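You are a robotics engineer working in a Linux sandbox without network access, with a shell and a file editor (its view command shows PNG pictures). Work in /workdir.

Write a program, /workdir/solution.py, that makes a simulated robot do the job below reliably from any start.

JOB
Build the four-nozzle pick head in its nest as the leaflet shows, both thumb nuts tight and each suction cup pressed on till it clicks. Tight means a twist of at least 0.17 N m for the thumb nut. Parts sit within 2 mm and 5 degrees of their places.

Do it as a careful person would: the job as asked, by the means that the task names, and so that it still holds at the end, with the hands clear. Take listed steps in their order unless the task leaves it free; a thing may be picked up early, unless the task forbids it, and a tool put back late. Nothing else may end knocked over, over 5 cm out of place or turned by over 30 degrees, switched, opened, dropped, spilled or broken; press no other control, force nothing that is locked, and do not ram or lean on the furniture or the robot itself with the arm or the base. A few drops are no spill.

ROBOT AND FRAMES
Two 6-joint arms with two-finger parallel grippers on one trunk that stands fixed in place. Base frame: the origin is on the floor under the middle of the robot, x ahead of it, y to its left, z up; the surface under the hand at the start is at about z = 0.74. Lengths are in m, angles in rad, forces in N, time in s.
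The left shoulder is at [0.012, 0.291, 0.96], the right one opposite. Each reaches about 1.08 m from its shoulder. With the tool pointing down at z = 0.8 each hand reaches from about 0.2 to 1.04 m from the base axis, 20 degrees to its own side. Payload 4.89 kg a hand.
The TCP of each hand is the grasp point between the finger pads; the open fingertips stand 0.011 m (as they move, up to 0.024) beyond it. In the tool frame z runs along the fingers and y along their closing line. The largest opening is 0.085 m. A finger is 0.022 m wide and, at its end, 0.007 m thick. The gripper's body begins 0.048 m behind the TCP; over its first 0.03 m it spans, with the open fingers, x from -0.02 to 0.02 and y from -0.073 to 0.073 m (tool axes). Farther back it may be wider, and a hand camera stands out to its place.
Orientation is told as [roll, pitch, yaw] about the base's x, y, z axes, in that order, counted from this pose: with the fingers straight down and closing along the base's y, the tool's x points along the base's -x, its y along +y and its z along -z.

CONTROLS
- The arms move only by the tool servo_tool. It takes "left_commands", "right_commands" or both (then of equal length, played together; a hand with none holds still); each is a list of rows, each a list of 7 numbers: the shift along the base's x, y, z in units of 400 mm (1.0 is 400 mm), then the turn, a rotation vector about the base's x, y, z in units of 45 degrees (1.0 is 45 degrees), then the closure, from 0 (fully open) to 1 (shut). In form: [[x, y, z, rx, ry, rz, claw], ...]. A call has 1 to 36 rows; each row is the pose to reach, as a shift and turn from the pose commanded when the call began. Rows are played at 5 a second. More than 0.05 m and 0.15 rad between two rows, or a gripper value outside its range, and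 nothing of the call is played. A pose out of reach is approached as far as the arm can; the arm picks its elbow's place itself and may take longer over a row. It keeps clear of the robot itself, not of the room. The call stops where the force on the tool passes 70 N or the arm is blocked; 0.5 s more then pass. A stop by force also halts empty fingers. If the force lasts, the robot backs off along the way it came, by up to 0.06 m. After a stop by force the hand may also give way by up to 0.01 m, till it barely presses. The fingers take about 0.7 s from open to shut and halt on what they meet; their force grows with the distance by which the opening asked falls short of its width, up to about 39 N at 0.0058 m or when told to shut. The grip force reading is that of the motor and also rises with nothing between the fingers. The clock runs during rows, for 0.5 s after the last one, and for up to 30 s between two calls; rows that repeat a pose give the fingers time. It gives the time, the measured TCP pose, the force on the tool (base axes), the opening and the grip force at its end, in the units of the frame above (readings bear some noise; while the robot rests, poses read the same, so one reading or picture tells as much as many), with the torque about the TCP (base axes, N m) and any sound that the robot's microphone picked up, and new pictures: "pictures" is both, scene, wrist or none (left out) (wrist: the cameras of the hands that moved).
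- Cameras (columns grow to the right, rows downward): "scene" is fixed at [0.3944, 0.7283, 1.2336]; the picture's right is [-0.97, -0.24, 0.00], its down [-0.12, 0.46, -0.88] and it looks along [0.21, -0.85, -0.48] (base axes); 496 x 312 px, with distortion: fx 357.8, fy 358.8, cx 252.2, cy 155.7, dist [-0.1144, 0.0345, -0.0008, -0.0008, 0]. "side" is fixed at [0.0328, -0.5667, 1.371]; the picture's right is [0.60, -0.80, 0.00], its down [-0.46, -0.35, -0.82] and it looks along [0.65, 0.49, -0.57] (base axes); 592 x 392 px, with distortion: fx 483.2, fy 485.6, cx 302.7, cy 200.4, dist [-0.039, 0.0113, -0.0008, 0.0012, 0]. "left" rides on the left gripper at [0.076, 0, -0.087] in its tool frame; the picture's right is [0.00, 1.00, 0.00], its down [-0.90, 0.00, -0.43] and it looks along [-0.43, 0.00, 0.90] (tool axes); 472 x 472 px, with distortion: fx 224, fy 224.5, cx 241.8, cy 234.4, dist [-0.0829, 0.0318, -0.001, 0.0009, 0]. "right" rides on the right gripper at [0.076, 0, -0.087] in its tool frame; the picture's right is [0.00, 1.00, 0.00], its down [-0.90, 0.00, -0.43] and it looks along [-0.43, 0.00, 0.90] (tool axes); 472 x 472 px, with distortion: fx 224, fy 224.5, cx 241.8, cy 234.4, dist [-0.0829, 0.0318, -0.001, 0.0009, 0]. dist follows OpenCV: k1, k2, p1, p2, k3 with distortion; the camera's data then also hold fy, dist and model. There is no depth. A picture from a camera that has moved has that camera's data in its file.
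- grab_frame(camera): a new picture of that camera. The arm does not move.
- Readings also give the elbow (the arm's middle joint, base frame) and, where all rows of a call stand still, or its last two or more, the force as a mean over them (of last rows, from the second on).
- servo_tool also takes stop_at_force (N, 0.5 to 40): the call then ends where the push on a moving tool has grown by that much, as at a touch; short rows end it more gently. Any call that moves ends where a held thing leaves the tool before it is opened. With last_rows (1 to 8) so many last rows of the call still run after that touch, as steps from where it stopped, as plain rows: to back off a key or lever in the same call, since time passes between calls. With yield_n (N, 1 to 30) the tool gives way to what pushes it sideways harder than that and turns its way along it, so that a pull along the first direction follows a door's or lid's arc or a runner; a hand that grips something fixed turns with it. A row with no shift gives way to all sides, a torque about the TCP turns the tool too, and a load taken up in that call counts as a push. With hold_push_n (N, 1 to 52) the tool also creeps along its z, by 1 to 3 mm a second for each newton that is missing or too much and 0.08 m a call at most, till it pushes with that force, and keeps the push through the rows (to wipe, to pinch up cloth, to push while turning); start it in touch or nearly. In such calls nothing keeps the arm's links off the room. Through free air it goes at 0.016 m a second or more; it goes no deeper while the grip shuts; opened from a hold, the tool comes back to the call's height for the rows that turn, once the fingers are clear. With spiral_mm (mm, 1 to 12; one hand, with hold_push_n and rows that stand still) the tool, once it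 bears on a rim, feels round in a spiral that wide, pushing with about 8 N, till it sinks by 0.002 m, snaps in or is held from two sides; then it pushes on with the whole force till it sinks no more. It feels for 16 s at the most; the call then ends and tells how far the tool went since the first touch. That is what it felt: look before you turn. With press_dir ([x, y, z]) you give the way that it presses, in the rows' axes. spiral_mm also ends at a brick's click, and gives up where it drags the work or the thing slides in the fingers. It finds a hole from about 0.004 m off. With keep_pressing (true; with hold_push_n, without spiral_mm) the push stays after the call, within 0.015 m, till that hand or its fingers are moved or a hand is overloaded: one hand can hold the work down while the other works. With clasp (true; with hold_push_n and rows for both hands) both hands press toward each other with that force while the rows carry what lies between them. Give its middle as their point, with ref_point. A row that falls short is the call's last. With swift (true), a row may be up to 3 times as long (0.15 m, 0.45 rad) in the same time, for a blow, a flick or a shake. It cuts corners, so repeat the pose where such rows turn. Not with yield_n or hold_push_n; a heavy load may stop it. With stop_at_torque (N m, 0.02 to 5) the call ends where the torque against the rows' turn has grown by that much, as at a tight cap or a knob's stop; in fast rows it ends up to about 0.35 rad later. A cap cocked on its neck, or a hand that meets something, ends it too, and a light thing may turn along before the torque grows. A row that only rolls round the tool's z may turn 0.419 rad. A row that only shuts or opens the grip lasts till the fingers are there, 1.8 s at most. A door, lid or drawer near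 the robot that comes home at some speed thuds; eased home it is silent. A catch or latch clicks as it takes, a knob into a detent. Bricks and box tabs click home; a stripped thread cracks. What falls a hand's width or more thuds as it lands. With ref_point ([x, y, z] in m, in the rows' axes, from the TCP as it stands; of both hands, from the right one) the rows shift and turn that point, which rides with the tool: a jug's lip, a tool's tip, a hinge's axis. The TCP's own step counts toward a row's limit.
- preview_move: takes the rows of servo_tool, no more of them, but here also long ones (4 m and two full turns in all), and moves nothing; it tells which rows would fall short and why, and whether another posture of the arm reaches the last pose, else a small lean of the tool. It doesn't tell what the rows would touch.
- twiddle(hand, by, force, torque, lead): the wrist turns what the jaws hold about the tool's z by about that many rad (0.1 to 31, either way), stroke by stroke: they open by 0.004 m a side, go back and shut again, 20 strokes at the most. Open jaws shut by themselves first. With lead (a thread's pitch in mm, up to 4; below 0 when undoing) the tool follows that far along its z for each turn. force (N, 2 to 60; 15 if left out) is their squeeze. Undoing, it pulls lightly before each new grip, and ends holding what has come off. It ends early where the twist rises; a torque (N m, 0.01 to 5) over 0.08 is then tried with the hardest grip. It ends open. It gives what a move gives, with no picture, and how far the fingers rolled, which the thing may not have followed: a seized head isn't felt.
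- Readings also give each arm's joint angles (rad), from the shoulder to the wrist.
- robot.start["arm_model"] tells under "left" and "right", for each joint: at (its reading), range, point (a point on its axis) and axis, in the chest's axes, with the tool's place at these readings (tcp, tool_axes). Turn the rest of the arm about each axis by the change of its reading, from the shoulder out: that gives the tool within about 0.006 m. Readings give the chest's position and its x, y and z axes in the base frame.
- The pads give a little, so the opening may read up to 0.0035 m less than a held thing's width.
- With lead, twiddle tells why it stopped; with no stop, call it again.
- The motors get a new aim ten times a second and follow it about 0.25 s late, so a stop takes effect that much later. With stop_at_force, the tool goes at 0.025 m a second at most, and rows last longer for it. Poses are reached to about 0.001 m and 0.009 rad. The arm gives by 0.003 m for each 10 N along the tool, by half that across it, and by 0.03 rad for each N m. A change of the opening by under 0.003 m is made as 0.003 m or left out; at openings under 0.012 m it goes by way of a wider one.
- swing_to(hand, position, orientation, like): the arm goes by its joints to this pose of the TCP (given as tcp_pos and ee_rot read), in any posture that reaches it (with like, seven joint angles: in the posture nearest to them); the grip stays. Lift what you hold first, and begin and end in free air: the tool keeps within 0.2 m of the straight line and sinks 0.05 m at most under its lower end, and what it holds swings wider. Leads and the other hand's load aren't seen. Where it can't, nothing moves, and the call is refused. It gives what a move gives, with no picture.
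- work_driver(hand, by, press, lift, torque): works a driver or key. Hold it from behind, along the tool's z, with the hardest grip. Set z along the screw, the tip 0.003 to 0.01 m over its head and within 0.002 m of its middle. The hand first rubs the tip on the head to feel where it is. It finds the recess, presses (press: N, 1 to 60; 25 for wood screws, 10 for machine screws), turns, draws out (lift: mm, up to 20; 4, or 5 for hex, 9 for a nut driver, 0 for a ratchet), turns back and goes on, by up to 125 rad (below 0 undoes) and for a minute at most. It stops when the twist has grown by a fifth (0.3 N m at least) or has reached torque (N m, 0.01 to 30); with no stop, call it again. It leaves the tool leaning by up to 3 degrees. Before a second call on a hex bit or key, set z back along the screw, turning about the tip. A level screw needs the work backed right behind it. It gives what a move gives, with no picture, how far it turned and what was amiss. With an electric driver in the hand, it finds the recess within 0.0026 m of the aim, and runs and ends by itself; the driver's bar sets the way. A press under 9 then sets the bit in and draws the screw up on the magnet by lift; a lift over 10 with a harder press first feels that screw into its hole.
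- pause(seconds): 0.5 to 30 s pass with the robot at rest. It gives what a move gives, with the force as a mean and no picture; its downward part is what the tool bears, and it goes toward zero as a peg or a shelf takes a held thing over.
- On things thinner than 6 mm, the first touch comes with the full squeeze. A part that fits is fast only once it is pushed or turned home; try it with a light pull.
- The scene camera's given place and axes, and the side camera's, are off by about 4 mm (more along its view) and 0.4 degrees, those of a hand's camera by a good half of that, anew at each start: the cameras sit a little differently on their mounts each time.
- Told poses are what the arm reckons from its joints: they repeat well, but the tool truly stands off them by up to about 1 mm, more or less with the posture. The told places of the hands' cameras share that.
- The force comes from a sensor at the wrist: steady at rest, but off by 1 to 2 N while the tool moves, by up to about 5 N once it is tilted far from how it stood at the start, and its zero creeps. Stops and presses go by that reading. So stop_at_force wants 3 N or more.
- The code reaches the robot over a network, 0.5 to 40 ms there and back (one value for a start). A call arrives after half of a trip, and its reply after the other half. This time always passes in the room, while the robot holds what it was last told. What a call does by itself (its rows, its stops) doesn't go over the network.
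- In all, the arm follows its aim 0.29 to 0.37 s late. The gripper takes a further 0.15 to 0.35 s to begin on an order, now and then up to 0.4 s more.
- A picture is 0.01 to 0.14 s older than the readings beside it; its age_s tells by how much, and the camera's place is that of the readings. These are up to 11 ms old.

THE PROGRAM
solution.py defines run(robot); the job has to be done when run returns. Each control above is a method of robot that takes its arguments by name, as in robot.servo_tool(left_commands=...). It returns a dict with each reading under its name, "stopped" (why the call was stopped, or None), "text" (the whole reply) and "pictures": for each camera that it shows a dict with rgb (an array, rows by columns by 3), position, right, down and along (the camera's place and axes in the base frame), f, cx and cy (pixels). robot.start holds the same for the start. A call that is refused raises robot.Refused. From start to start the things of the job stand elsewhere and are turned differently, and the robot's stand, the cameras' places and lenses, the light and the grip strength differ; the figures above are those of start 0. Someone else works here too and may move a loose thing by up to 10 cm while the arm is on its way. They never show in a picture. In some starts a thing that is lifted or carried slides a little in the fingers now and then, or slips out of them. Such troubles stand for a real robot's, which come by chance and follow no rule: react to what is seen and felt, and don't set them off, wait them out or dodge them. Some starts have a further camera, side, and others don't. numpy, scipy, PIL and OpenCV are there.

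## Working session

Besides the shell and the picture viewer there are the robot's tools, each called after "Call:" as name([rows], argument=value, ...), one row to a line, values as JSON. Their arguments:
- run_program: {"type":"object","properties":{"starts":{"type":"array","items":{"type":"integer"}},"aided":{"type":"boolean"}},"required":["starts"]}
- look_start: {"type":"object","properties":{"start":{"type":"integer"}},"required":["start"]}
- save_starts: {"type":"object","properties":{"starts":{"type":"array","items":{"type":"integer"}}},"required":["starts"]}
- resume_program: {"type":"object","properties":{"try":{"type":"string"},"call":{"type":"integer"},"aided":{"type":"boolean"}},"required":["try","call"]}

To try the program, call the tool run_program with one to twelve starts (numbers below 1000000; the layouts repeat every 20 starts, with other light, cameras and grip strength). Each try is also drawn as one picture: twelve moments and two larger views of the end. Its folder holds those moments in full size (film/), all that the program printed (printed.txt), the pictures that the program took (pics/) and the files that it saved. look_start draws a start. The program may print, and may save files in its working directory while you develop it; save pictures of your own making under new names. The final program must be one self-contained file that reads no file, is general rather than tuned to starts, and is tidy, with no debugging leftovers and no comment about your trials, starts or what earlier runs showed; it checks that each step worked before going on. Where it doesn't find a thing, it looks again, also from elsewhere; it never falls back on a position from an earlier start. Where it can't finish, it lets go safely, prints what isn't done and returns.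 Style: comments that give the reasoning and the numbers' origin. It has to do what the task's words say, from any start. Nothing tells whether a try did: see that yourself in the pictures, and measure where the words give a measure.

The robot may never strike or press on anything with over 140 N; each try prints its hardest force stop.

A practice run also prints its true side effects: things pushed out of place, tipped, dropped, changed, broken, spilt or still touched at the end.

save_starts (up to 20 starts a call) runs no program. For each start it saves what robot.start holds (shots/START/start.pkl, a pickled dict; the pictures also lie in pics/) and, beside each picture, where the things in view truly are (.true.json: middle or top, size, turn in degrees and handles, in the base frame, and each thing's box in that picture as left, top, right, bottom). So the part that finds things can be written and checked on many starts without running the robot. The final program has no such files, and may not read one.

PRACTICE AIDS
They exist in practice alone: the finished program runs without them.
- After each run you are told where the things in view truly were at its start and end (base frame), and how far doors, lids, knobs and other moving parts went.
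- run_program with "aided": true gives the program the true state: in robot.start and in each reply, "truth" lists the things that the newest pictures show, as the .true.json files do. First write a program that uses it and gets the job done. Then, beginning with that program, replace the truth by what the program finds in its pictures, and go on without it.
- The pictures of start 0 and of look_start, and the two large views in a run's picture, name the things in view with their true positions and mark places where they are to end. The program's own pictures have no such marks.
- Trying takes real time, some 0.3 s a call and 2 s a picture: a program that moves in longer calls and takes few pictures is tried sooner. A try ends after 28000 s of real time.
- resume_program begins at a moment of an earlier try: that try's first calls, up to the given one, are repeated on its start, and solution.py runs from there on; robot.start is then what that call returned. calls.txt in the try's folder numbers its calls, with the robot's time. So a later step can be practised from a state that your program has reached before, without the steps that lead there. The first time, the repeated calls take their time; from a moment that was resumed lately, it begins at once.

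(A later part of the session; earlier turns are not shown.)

Call:
run_program(starts=[5000,5001,5002,5003,5004,5005,5006,5007])

```text
start 5000: the program ran to its end; ended at 1084 s after 390 calls; force stops 0; side effects: none; picture: runs/030_start5000/film.png
truly, at the start (base frame, m): manifold block middle [0.7, -0.219, 0.777], turned 92.0 degrees; guide bush middle [0.446, -0.06, 0.761], turned -105.0 degrees; nozzle shaft middle [0.706, 0.21, 0.777], turned -83.0 degrees; guide bush middle [0.601, -0.133, 0.758], turned -90.0 degrees; nozzle shaft middle [0.711, 0.168, 0.777], turned -83.0 degrees; guide bush middle [0.659, 0.308, 0.753], turned -163.0 degrees; nozzle shaft middle [0.716, 0.126, 0.777], turned -83.0 degrees; guide bush middle [0.602, -0.026, 0.758], turned -88.0 degrees; nozzle shaft middle [0.722, 0.085, 0.777], turned -83.0 degrees; spacer sleeve middle [0.457, -0.209, 0.757], turned -48.0 degrees; spacer sleeve middle [0.737, -0.083, 0.757], turned -39.0 degrees; keeper bar middle [0.43, -0.07, 0.744], turned -145.0 degrees; suction cup middle [0.592, -0.223, 0.76], turned -5.0 degrees; suction cup middle [0.527, -0.23, 0.751], turned 167.0 degrees; suction cup middle [0.76, -0.214, 0.751], turned 105.0 degrees; suction cup middle [0.751, -0.16, 0.751], turned 62.0 degrees
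truly, at the end (base frame, m): manifold block middle [0.605, -0.06, 0.787], turned 90.0 degrees; guide bush middle [0.605, -0.021, 0.773], turned -105.0 degrees; nozzle shaft middle [0.605, -0.099, 0.797], turned -75.0 degrees; guide bush middle [0.606, -0.073, 0.773], turned -126.0 degrees; nozzle shaft middle [0.606, -0.073, 0.797], turned -83.0 degrees; guide bush middle [0.605, -0.099, 0.773], turned -20.0 degrees; nozzle shaft middle [0.605, -0.047, 0.797], turned -82.0 degrees; guide bush middle [0.605, -0.047, 0.773], turned -75.0 degrees; nozzle shaft middle [0.605, -0.021, 0.797], turned -83.0 degrees; spacer sleeve middle [0.605, -0.136, 0.791], turned -48.0 degrees; spacer sleeve middle [0.606, 0.015, 0.791], turned -39.0 degrees; keeper bar middle [0.605, -0.06, 0.812], turned -90.0 degrees; suction cup middle [0.605, -0.021, 0.831], turned -6.0 degrees; suction cup middle [0.605, -0.099, 0.831], turned 167.0 degrees; suction cup middle [0.606, -0.073, 0.831], turned 105.0 degrees; suction cup middle [0.605, -0.047, 0.831], turned 63.0 degrees
the right hand was stopped: stopped in row 8 (right hand): the held thing left the tool; the commanded pose is now the measured one; trying again
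the left hand was stopped: stopped in row 8 (left hand): the held thing left the tool; the commanded pose is now the measured one; trying again
The pick head is built.

start 5001: the program ran to its end; ended at 970 s after 378 calls; force stops 0; side effects: none; picture: runs/030_start5001/film.png
truly, at the start (base frame, m): manifold block middle [0.722, 0.112, 0.777], turned 68.0 degrees; guide bush middle [0.537, 0.278, 0.753], turned -136.0 degrees; nozzle shaft middle [0.631, 0.335, 0.777], turned -90.0 degrees; guide bush middle [0.651, 0.089, 0.748], turned -93.0 degrees; nozzle shaft middle [0.631, 0.293, 0.777], turned -90.0 degrees; guide bush middle [0.437, 0.116, 0.753], turned 54.0 degrees; nozzle shaft middle [0.631, 0.251, 0.777], turned -90.0 degrees; guide bush middle [0.612, -0.172, 0.758], turned 131.0 degrees; nozzle shaft middle [0.631, 0.209, 0.777], turned -90.0 degrees; spacer sleeve middle [0.537, 0.13, 0.757], turned -152.0 degrees; spacer sleeve middle [0.378, -0.116, 0.757], turned 22.0 degrees; keeper bar middle [0.511, 0.268, 0.744], turned 79.0 degrees; suction cup middle [0.608, 0.048, 0.761], turned -169.0 degrees; suction cup middle [0.532, -0.055, 0.751], turned 46.0 degrees; suction cup middle [0.425, 0.015, 0.751], turned -61.0 degrees; suction cup middle [0.661, -0.153, 0.747], turned -76.0 degrees
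truly, at the end (base frame, m): manifold block middle [0.605, 0.04, 0.787], turned 90.0 degrees; guide bush middle [0.605, 0.053, 0.773], turned -60.0 degrees; nozzle shaft middle [0.605, 0.001, 0.797], turned -90.0 degrees; guide bush middle [0.605, 0.027, 0.773], turned -27.0 degrees; nozzle shaft middle [0.605, 0.027, 0.797], turned -90.0 degrees; guide bush middle [0.605, 0.079, 0.773], turned 54.0 degrees; nozzle shaft middle [0.605, 0.053, 0.797], turned -90.0 degrees; guide bush middle [0.605, 0.001, 0.773], turned 168.0 degrees; nozzle shaft middle [0.605, 0.079, 0.797], turned -90.0 degrees; spacer sleeve middle [0.605, 0.115, 0.791], turned -152.0 degrees; spacer sleeve middle [0.605, -0.037, 0.791], turned 22.0 degrees; keeper bar middle [0.605, 0.039, 0.812], turned 90.0 degrees; suction cup middle [0.605, 0.027, 0.831], turned -168.0 degrees; suction cup middle [0.605, 0.053, 0.831], turned 76.0 degrees; suction cup middle [0.605, 0.079, 0.831], turned -62.0 degrees; suction cup middle [0.605, 0.001, 0.831], turned -167.0 degrees
The pick head is built.

start 5002: the program ran to its end; ended at 788 s after 276 calls; force stops 0; side effects: none; picture: runs/030_start5002/film.png
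truly, at the start (base frame, m): manifold block middle [0.774, 0.022, 0.777], turned 110.0 degrees; guide bush middle [0.747, 0.311, 0.753], turned 179.0 degrees; nozzle shaft middle [0.642, 0.329, 0.777], turned -88.0 degrees; guide bush middle [0.483, 0.119, 0.753], turned -76.0 degrees; nozzle shaft middle [0.643, 0.288, 0.777], turned -88.0 degrees; guide bush middle [0.519, 0.272, 0.753], turned 117.0 degrees; nozzle shaft middle [0.644, 0.246, 0.777], turned -88.0 degrees; guide bush middle [0.658, 0.384, 0.753], turned 73.0 degrees; nozzle shaft middle [0.646, 0.204, 0.777], turned -88.0 degrees; spacer sleeve middle [0.492, -0.342, 0.757], turned 65.0 degrees; spacer sleeve middle [0.819, -0.189, 0.757], turned 39.0 degrees; keeper bar middle [0.499, -0.068, 0.744], turned 165.0 degrees; suction cup middle [0.78, -0.31, 0.751], turned -20.0 degrees; suction cup middle [0.576, -0.005, 0.751], turned 133.0 degrees; suction cup middle [0.605, 0.048, 0.748], turned 88.0 degrees; suction cup middle [0.535, 0.04, 0.751], turned -174.0 degrees
truly, at the end (base frame, m): manifold block middle [0.655, 0.04, 0.787], turned 90.0 degrees; guide bush middle [0.655, 0.027, 0.773], turned 178.0 degrees; nozzle shaft middle [0.655, 0.001, 0.797], turned -89.0 degrees; guide bush middle [0.655, 0.079, 0.773], turned -77.0 degrees; nozzle shaft middle [0.656, 0.027, 0.797], turned -89.0 degrees; guide bush middle [0.655, 0.053, 0.773], turned 117.0 degrees; nozzle shaft middle [0.655, 0.053, 0.797], turned -89.0 degrees; guide bush middle [0.655, 0.001, 0.773], turned 74.0 degrees; nozzle shaft middle [0.656, 0.079, 0.797], turned -88.0 degrees; spacer sleeve middle [0.655, -0.036, 0.791], turned 65.0 degrees; spacer sleeve middle [0.655, 0.116, 0.791], turned 39.0 degrees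; keeper bar middle [0.656, 0.04, 0.812], turned 90.0 degrees; suction cup middle [0.655, 0.079, 0.831], turned -19.0 degrees; suction cup middle [0.655, 0.053, 0.831], turned 134.0 degrees; suction cup middle [0.655, 0.027, 0.831], turned 78.0 degrees; suction cup middle [0.655, 0.001, 0.831], turned -174.0 degrees
The pick head is built.

start 5003: the program ran to its end; ended at 973 s after 402 calls; force stops 0; side effects: none; picture: runs/030_start5003/film.png
truly, at the start (base frame, m): manifold block middle [0.74, 0.018, 0.777], turned -82.0 degrees; guide bush middle [0.549, 0.372, 0.753], turned -23.0 degrees; nozzle shaft middle [0.521, 0.206, 0.777], turned -95.0 degrees; guide bush middle [0.684, 0.111, 0.753], turned -71.0 degrees; nozzle shaft middle [0.518, 0.164, 0.777], turned -95.0 degrees; guide bush middle [0.463, 0.038, 0.748], turned 167.0 degrees; nozzle shaft middle [0.515, 0.122, 0.777], turned -95.0 degrees; guide bush middle [0.679, 0.365, 0.753], turned 149.0 degrees; nozzle shaft middle [0.511, 0.08, 0.777], turned -95.0 degrees; spacer sleeve middle [0.654, 0.059, 0.747], turned 93.0 degrees; spacer sleeve middle [0.567, -0.191, 0.767], turned 148.0 degrees; keeper bar middle [0.418, -0.197, 0.744], turned 78.0 degrees; suction cup middle [0.407, -0.246, 0.759], turned -91.0 degrees; suction cup middle [0.392, -0.338, 0.751], turned -147.0 degrees; suction cup middle [0.658, -0.379, 0.751], turned -165.0 degrees; suction cup middle [0.575, -0.12, 0.761], turned 24.0 degrees
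truly, at the end (base frame, m): manifold block middle [0.605, -0.01, 0.787], turned -90.0 degrees; guide bush middle [0.605, 0.003, 0.773], turned -21.0 degrees; nozzle shaft middle [0.605, -0.049, 0.797], turned -93.0 degrees; guide bush middle [0.605, -0.049, 0.773], turned 27.0 degrees; nozzle shaft middle [0.606, -0.023, 0.797], turned -92.0 degrees; guide bush middle [0.606, -0.023, 0.773], turned 172.0 degrees; nozzle shaft middle [0.605, 0.003, 0.797], turned -93.0 degrees; guide bush middle [0.605, 0.029, 0.773], turned 149.0 degrees; nozzle shaft middle [0.605, 0.029, 0.797], turned -93.0 degrees; spacer sleeve middle [0.605, -0.086, 0.791], turned -12.0 degrees; spacer sleeve middle [0.606, 0.066, 0.791], turned 148.0 degrees; keeper bar middle [0.606, -0.01, 0.812], turned 90.0 degrees; suction cup middle [0.605, 0.029, 0.831], turned -92.0 degrees; suction cup middle [0.605, -0.049, 0.831], turned -146.0 degrees; suction cup middle [0.606, -0.023, 0.832], turned -165.0 degrees; suction cup middle [0.605, 0.003, 0.831], turned 39.0 degrees
the left hand was stopped: stopped in row 5 (left hand): the held thing left the tool; the commanded pose is now the measured one; trying again
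the bush is not where it was; trying again
the right hand was stopped: stopped in row 4 (right hand): the held thing left the tool; the commanded pose is now the measured one; trying again
The pick head is built.

start 5004: the program ran to its end; ended at 894 s after 299 calls; force stops 0; side effects: none; picture: runs/030_start5004/film.png
truly, at the start (base frame, m): manifold block middle [0.724, 0.021, 0.777], turned 112.0 degrees; guide bush middle [0.707, 0.206, 0.753], turned -179.0 degrees; nozzle shaft middle [0.631, 0.285, 0.777], turned -90.0 degrees; guide bush middle [0.6, 0.024, 0.763], turned -86.0 degrees; nozzle shaft middle [0.631, 0.243, 0.777], turned -90.0 degrees; guide bush middle [0.447, 0.065, 0.748], turned 11.0 degrees; nozzle shaft middle [0.631, 0.201, 0.777], turned -90.0 degrees; guide bush middle [0.674, 0.27, 0.753], turned -171.0 degrees; nozzle shaft middle [0.631, 0.159, 0.777], turned -90.0 degrees; spacer sleeve middle [0.717, -0.359, 0.757], turned 98.0 degrees; spacer sleeve middle [0.745, -0.108, 0.757], turned 83.0 degrees; keeper bar middle [0.423, 0.166, 0.744], turned 101.0 degrees; suction cup middle [0.457, -0.08, 0.751], turned -129.0 degrees; suction cup middle [0.674, -0.167, 0.747], turned -89.0 degrees; suction cup middle [0.398, -0.099, 0.751], turned 110.0 degrees; suction cup middle [0.682, -0.236, 0.751], turned -50.0 degrees
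truly, at the end (base frame, m): manifold block middle [0.605, -0.01, 0.787], turned 90.0 degrees; guide bush middle [0.605, 0.003, 0.773], turned -178.0 degrees; nozzle shaft middle [0.605, -0.049, 0.797], turned -90.0 degrees; guide bush middle [0.605, 0.029, 0.773], turned -86.0 degrees; nozzle shaft middle [0.605, -0.023, 0.797], turned -90.0 degrees; guide bush middle [0.605, -0.049, 0.773], turned -45.0 degrees; nozzle shaft middle [0.605, 0.003, 0.797], turned -90.0 degrees; guide bush middle [0.605, -0.023, 0.773], turned 114.0 degrees; nozzle shaft middle [0.605, 0.029, 0.797], turned -90.0 degrees; spacer sleeve middle [0.605, -0.086, 0.791], turned 97.0 degrees; spacer sleeve middle [0.605, 0.066, 0.791], turned 82.0 degrees; keeper bar middle [0.605, -0.01, 0.812], turned 90.0 degrees; suction cup middle [0.605, 0.029, 0.831], turned -130.0 degrees; suction cup middle [0.605, -0.049, 0.831], turned -79.0 degrees; suction cup middle [0.605, -0.023, 0.831], turned 109.0 degrees; suction cup middle [0.605, 0.003, 0.831], turned -49.0 degrees
The pick head is built.

start 5005: the program ran to its end; ended at 822 s after 289 calls; force stops 0; side effects: none; picture: runs/030_start5005/film.png
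truly, at the start (base frame, m): manifold block middle [0.828, -0.111, 0.777], turned 82.0 degrees; guide bush middle [0.592, -0.035, 0.753], turned 33.0 degrees; nozzle shaft middle [0.684, 0.167, 0.777], turned -119.0 degrees; guide bush middle [0.534, -0.097, 0.753], turned 63.0 degrees; nozzle shaft middle [0.663, 0.13, 0.777], turned -119.0 degrees; guide bush middle [0.704, -0.083, 0.763], turned 135.0 degrees; nozzle shaft middle [0.643, 0.093, 0.777], turned -119.0 degrees; guide bush middle [0.859, 0.089, 0.753], turned 98.0 degrees; nozzle shaft middle [0.622, 0.057, 0.777], turned -119.0 degrees; spacer sleeve middle [0.57, -0.297, 0.757], turned 21.0 degrees; spacer sleeve middle [0.489, -0.286, 0.747], turned -82.0 degrees; keeper bar middle [0.521, -0.287, 0.744], turned -84.0 degrees; suction cup middle [0.577, -0.088, 0.751], turned 137.0 degrees; suction cup middle [0.617, -0.254, 0.751], turned 39.0 degrees; suction cup middle [0.841, 0.038, 0.751], turned -129.0 degrees; suction cup middle [0.705, -0.263, 0.76], turned 123.0 degrees
truly, at the end (base frame, m): manifold block middle [0.705, -0.06, 0.787], turned 90.0 degrees; guide bush middle [0.706, -0.021, 0.773], turned 33.0 degrees; nozzle shaft middle [0.705, -0.099, 0.797], turned -119.0 degrees; guide bush middle [0.705, -0.047, 0.773], turned 63.0 degrees; nozzle shaft middle [0.706, -0.073, 0.797], turned -119.0 degrees; guide bush middle [0.705, -0.073, 0.773], turned 135.0 degrees; nozzle shaft middle [0.706, -0.047, 0.797], turned -119.0 degrees; guide bush middle [0.705, -0.099, 0.773], turned 98.0 degrees; nozzle shaft middle [0.706, -0.021, 0.797], turned -119.0 degrees; spacer sleeve middle [0.706, 0.016, 0.791], turned 20.0 degrees; spacer sleeve middle [0.705, -0.136, 0.791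], turned -70.0 degrees; keeper bar middle [0.706, -0.06, 0.812], turned -90.0 degrees; suction cup middle [0.706, -0.021, 0.831], turned 137.0 degrees; suction cup middle [0.705, -0.099, 0.831], turned 40.0 degrees; suction cup middle [0.706, -0.073, 0.831], turned -131.0 degrees; suction cup middle [0.706, -0.047, 0.831], turned 123.0 degrees
The pick head is built.

start 5006: the program ran to its end; ended at 853 s after 289 calls; force stops 0; side effects: none; picture: runs/030_start5006/film.png
truly, at the start (base frame, m): manifold block middle [0.73, 0.006, 0.777], turned -89.0 degrees; guide bush middle [0.57, 0.098, 0.748], turned -87.0 degrees; nozzle shaft middle [0.661, 0.247, 0.777], turned -87.0 degrees; guide bush middle [0.523, 0.045, 0.753], turned -90.0 degrees; nozzle shaft middle [0.664, 0.205, 0.777], turned -87.0 degrees; guide bush middle [0.5, -0.075, 0.753], turned -24.0 degrees; nozzle shaft middle [0.666, 0.163, 0.777], turned -87.0 degrees; guide bush middle [0.741, 0.208, 0.753], turned -165.0 degrees; nozzle shaft middle [0.668, 0.121, 0.777], turned -87.0 degrees; spacer sleeve middle [0.596, -0.285, 0.767], turned -49.0 degrees; spacer sleeve middle [0.662, -0.218, 0.757], turned -127.0 degrees; keeper bar middle [0.523, 0.185, 0.744], turned 98.0 degrees; suction cup middle [0.451, -0.118, 0.751], turned -96.0 degrees; suction cup middle [0.529, 0.007, 0.751], turned -96.0 degrees; suction cup middle [0.492, -0.116, 0.751], turned -128.0 degrees; suction cup middle [0.432, -0.169, 0.751], turned -47.0 degrees
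truly, at the end (base frame, m): manifold block middle [0.605, -0.06, 0.787], turned -90.0 degrees; guide bush middle [0.606, -0.099, 0.773], turned -97.0 degrees; nozzle shaft middle [0.606, -0.099, 0.797], turned -87.0 degrees; guide bush middle [0.606, -0.021, 0.773], turned -90.0 degrees; nozzle shaft middle [0.606, -0.073, 0.797], turned -87.0 degrees; guide bush middle [0.606, -0.047, 0.773], turned -24.0 degrees; nozzle shaft middle [0.606, -0.047, 0.797], turned -86.0 degrees; guide bush middle [0.606, -0.073, 0.773], turned -165.0 degrees; nozzle shaft middle [0.606, -0.021, 0.797], turned -87.0 degrees; spacer sleeve middle [0.606, -0.136, 0.791], turned -49.0 degrees; spacer sleeve middle [0.606, 0.016, 0.791], turned -126.0 degrees; keeper bar middle [0.606, -0.06, 0.812], turned 90.0 degrees; suction cup middle [0.606, -0.073, 0.831], turned -97.0 degrees; suction cup middle [0.606, -0.047, 0.831], turned -140.0 degrees; suction cup middle [0.606, -0.021, 0.831], turned -130.0 degrees; suction cup middle [0.606, -0.099, 0.831], turned -47.0 degrees
The pick head is built.

start 5007: the program ran to its end; ended at 921 s after 263 calls; force stops 0; side effects: none; picture: runs/030_start5007/film.png
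truly, at the start (base frame, m): manifold block middle [0.69, 0.052, 0.777], turned -114.0 degrees; guide bush middle [0.474, 0.166, 0.761], turned 10.0 degrees; nozzle shaft middle [0.635, 0.308, 0.777], turned -93.0 degrees; guide bush middle [0.669, 0.364, 0.753], turned 22.0 degrees; nozzle shaft middle [0.633, 0.266, 0.777], turned -93.0 degrees; guide bush middle [0.582, 0.399, 0.753], turned -99.0 degrees; nozzle shaft middle [0.631, 0.224, 0.777], turned -93.0 degrees; guide bush middle [0.49, -0.023, 0.753], turned 174.0 degrees; nozzle shaft middle [0.628, 0.182, 0.777], turned -93.0 degrees; spacer sleeve middle [0.761, -0.091, 0.757], turned -20.0 degrees; spacer sleeve middle [0.413, -0.106, 0.757], turned -80.0 degrees; keeper bar middle [0.394, 0.155, 0.744], turned 16.0 degrees; suction cup middle [0.698, -0.11, 0.751], turned 115.0 degrees; suction cup middle [0.494, -0.277, 0.751], turned 89.0 degrees; suction cup middle [0.784, -0.165, 0.751], turned 32.0 degrees; suction cup middle [0.419, -0.196, 0.751], turned -8.0 degrees
truly, at the end (base frame, m): manifold block middle [0.605, 0.04, 0.787], turned -90.0 degrees; guide bush middle [0.605, 0.053, 0.773], turned 10.0 degrees; nozzle shaft middle [0.605, 0.001, 0.797], turned -94.0 degrees; guide bush middle [0.605, 0.027, 0.773], turned 21.0 degrees; nozzle shaft middle [0.605, 0.027, 0.797], turned -94.0 degrees; guide bush middle [0.605, 0.001, 0.773], turned -99.0 degrees; nozzle shaft middle [0.605, 0.053, 0.797], turned -94.0 degrees; guide bush middle [0.605, 0.079, 0.773], turned 174.0 degrees; nozzle shaft middle [0.605, 0.079, 0.797], turned -94.0 degrees; spacer sleeve middle [0.606, 0.116, 0.791], turned -21.0 degrees; spacer sleeve middle [0.605, -0.036, 0.791], turned -80.0 degrees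; keeper bar middle [0.605, 0.04, 0.812], turned 90.0 degrees; suction cup middle [0.605, 0.079, 0.831], turned 113.0 degrees; suction cup middle [0.605, 0.001, 0.831], turned 88.0 degrees; suction cup middle [0.605, 0.027, 0.831], turned 32.0 degrees; suction cup middle [0.605, 0.053, 0.831], turned -10.0 degrees
The pick head is built.
```

```bash
cd /workdir && ls runs/030_start5000 runs/030_start5000/film
```

```text
runs/030_start5000:
calls.txt
film
film.png
pics
printed.txt
solution.py

runs/030_start5000/film:
00_0s.png
01_45s.png
02_71s.png
03_117s.png
04_147s.png
05_214s.png
06_269s.png
07_372s.png
08_460s.png
09_725s.png
10_932s.png
11_1084s.png
```

View /workdir/runs/030_start5000/film.png

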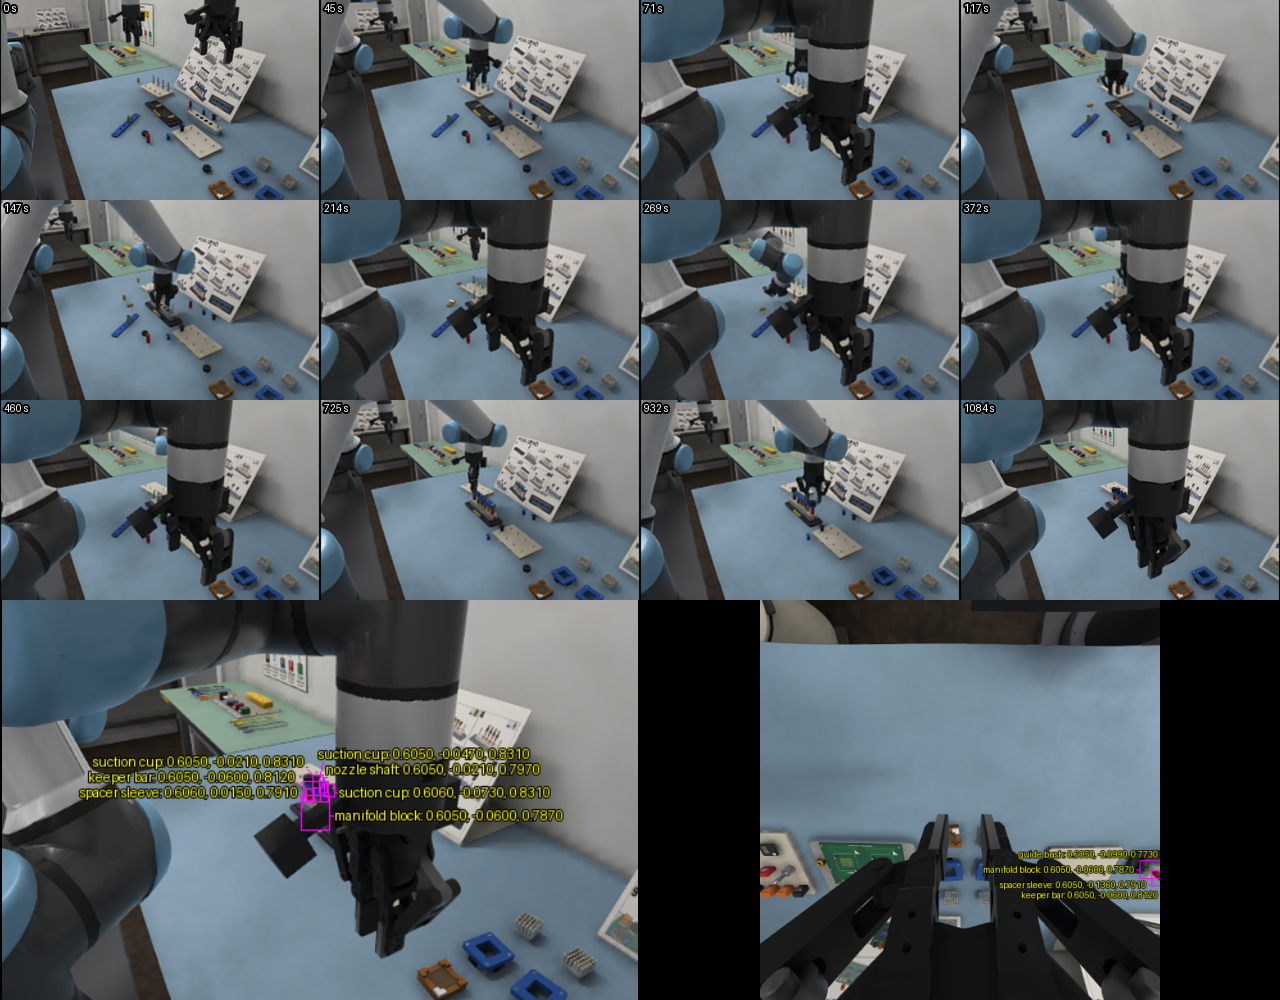

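```bash
cd /workdir && ls runs/030_start5000/pics | tail -12; tail -15 runs/030_start5000/calls.txt | cut -c1-220; cat devlib.py | head -80; cat runs/030_start5000/pics/$(ls runs/030_start5000/pics | grep json | tail -1) | head -c 700
```

```text
350_right.json
350_right.png
381_right.json
381_right.png
398_right.json
398_right.png
409_right.json
409_right.png
420_right.json
420_right.png
432_right.json
432_right.png
376 1057.3 s servo_tool
377 1059.0 s servo_tool
378 1060.1 s servo_tool
379 1061.7 s servo_tool
380 1065.1 s servo_tool
381 1065.1 s grab_frame
382 1066.8 s servo_tool
383 1068.3 s servo_tool
384 1071.2 s servo_tool
385 1072.8 s servo_tool
386 1075.0 s servo_tool
387 1075.8 s servo_tool
388 1077.5 s servo_tool
389 1079.4 s servo_tool
390 1083.8 s servo_tool
import pickle,numpy as np,cv2,glob,json,types,os
def load(run):
    g=glob.glob(f'/workdir/runs/{run}/log.pkl') or glob.glob(f'/workdir/runs/{run}*/log.pkl')
    f=open(g[0],'rb');L=[]
    try:
        while 1:L.append(pickle.load(f))
    except (EOFError,pickle.UnpicklingError): pass
    return L
def lib():
    m=types.ModuleType('sol')
    for f in sorted(glob.glob('/workdir/src/[0-9]*.py')): exec(compile(open(f).read(),f,'exec'),m.__dict__)
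    return m
def replay(S,run,upto=None):
    """-> link, arms, views rebuilt from a log"""
    L=load(run); rob=types.SimpleNamespace(start=L[0][2]); link=S.Link(rob)
    arms={s:S.Arm(link,s) for s in('left','right')}; views=[]
    for i,(n,kw,o) in enumerate(L[1:upto],1):
        if 'clock' in o: link.reply=o
        if n=='grab_frame' and kw['camera'] in arms:
            v=S.View(arms[kw['camera']],o['pictures'][kw['camera']]); v.call=i; views.append(v)
    for v in views: v.refresh()
    return link,arms,views
def truth(s):
    th={}
    for f in glob.glob(f'/workdir/shots/{s%20}/pics/*.true.json'):
        for t in json.load(open(f))['things']: th[(t['name'],tuple(t['centre']))]=t
    return [th[k] for k in sorted(th)]
def tile(ims,cols):
    h=max(i.shape[0] for i in ims);w=max(i.shape[1] for i in ims)
    ims=[i if i.ndim==3 else np.dstack([i]*3) for i in ims]
    ims=[cv2.copyMakeBorder(np.clip(i,0,255).astype('u1'),0,h-i.shape[0]+2,0,w-i.shape[1]+2,0) for i in ims]
    while len(ims)%cols: ims.append(np.zeros_like(ims[0]))
    return np.vstack([np.hstack(ims[i:i+cols]) for i in range(0,len(ims),cols)])
def save(name,rgb): cv2.imwrite('/workdir/v/'+name,np.clip(rgb,0,255).astype('u1')[...,::-1])
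np.set_printoptions(suppress=True,linewidth=170,precision=4)
def scene(S,s):
    link,arms,views=replay(S,f'006_start{s}'); th,cal=pickle.load(open(f'/workdir/v/cal{s}.pkl','rb'))
    for a,(m,o) in zip(arms.values(),cal): a.mount,a.offset=m,o
    for v in views: v.refresh()
    return link,arms,views,[S.Thing(*t) for t in th]
def crop(S,v,c,h=0.03,n=200,things=()):
    u=v.project(c); k=v.scale(c)*h*2/n
    M=np.array([[k,0,u[0]-k*n/2],[0,k,u[1]-k*n/2]])
    im=cv2.warpAffine(v.rgb.astype('f4'),M,(n,n),flags=cv2.INTER_CUBIC|cv2.WARP_INVERSE_MAP); im=np.clip(im*150/np.median(v.rgb[...,1][v.clear>0]),0,255).astype('u1').copy()
    for t in things:
        for p in (v.project(t.outline(v)[0])-u)/k+n/2: cv2.circle(im,(int(p[0]*16),int(p[1]*16)),12,(0,255,0),-1,cv2.LINE_AA,4)
    return im
def at(S,run,call):
    """job as it was at the last saved state before call, plus view(c) for the log's pictures"""
    L=load(run); d=f'/workdir/runs/{run}'
    n=max(k for k in (int(f.split('_')[-1][:-4]) for f in glob.glob(d+'/state_*.pkl')) if k<=call)
    st=pickle.load(open(f'{d}/state_{n}.pkl','rb')); S.log=lambda *a:None; S.keep=lambda j:0
    job=S.Builder(types.SimpleNamespace(start=L[0][2]))
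    for a,x in zip(job.arms,st['arms']): a.__dict__.update(x)
    def mk(x):
        t=S.Thing(x['kind'],x['pos']); t.racked=x['kind']=='shaft' and x['axes'][2,2]>.96 and not x['fitted']; t.__dict__.update(x); return t
    job.area=st['area']; job.scene.things=[mk(x) for x in st['things']]; job.scene.leaflets=[mk(l) for l in st['leaflet']] if isinstance(st['leaflet'],list) else [mk(st['leaflet']),S.Thing('leaflet',job.scene.one('nest').pos+[.19,-.72,0],S.turn(S.UP*-np.pi/2))]; job.scene.strange=st['strange']
    def view(c):
        k=c
        while 'clock' not in L[k][2]: k-=1
        job.link.reply=L[k][2]; cam=L[c][1]['camera']; v=S.View(job.arms[cam=='right'],L[c][2]['pictures'][cam]); v.call=c; return v
    def views(lo,hi): return [view(c) for c in range(lo,min(hi+1,len(L))) if L[c][0]=='grab_frame']
    return job,views,L
class Rob:
    def __init__(s,run):
        s.f=open(f'/workdir/runs/{run}/log.pkl','rb'); s.start=pickle.load(s.f)[2]
    def __getattr__(s,n):
        def f(**kw):
            m,k,o=pickle.load(s.f); assert m==n,(m,n); return o
        return f
def surveyed(S,run):
    """job after calibration (before the parts are sought) and the survey's views"""
    S.log=lambda *a:None; job=S.Builder(Rob(run)); got=[]
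    class Stop(Exception): pass
    def ts(views,*a): got.append(views); raise Stop
    job.take_stock=ts
    try: job.survey()
    except Stop: pass
    del job.take_stock
    return job,got[0]
{"position": [0.5287, -0.1539, 0.8838], "right": [1.0, 0.0006, 0.0014], "down": [-0.0001, -0.9026, 0.4306], "along": [0.0015, -0.4306, -0.9026], "f": 224.0, "cx": 241.8, "cy": 234.4, "fy": 224.5, "dist": [-0.0829, 0.0318, -0.001, 0.0009, 0], "model": "radial", "age_s": 0.04}
```

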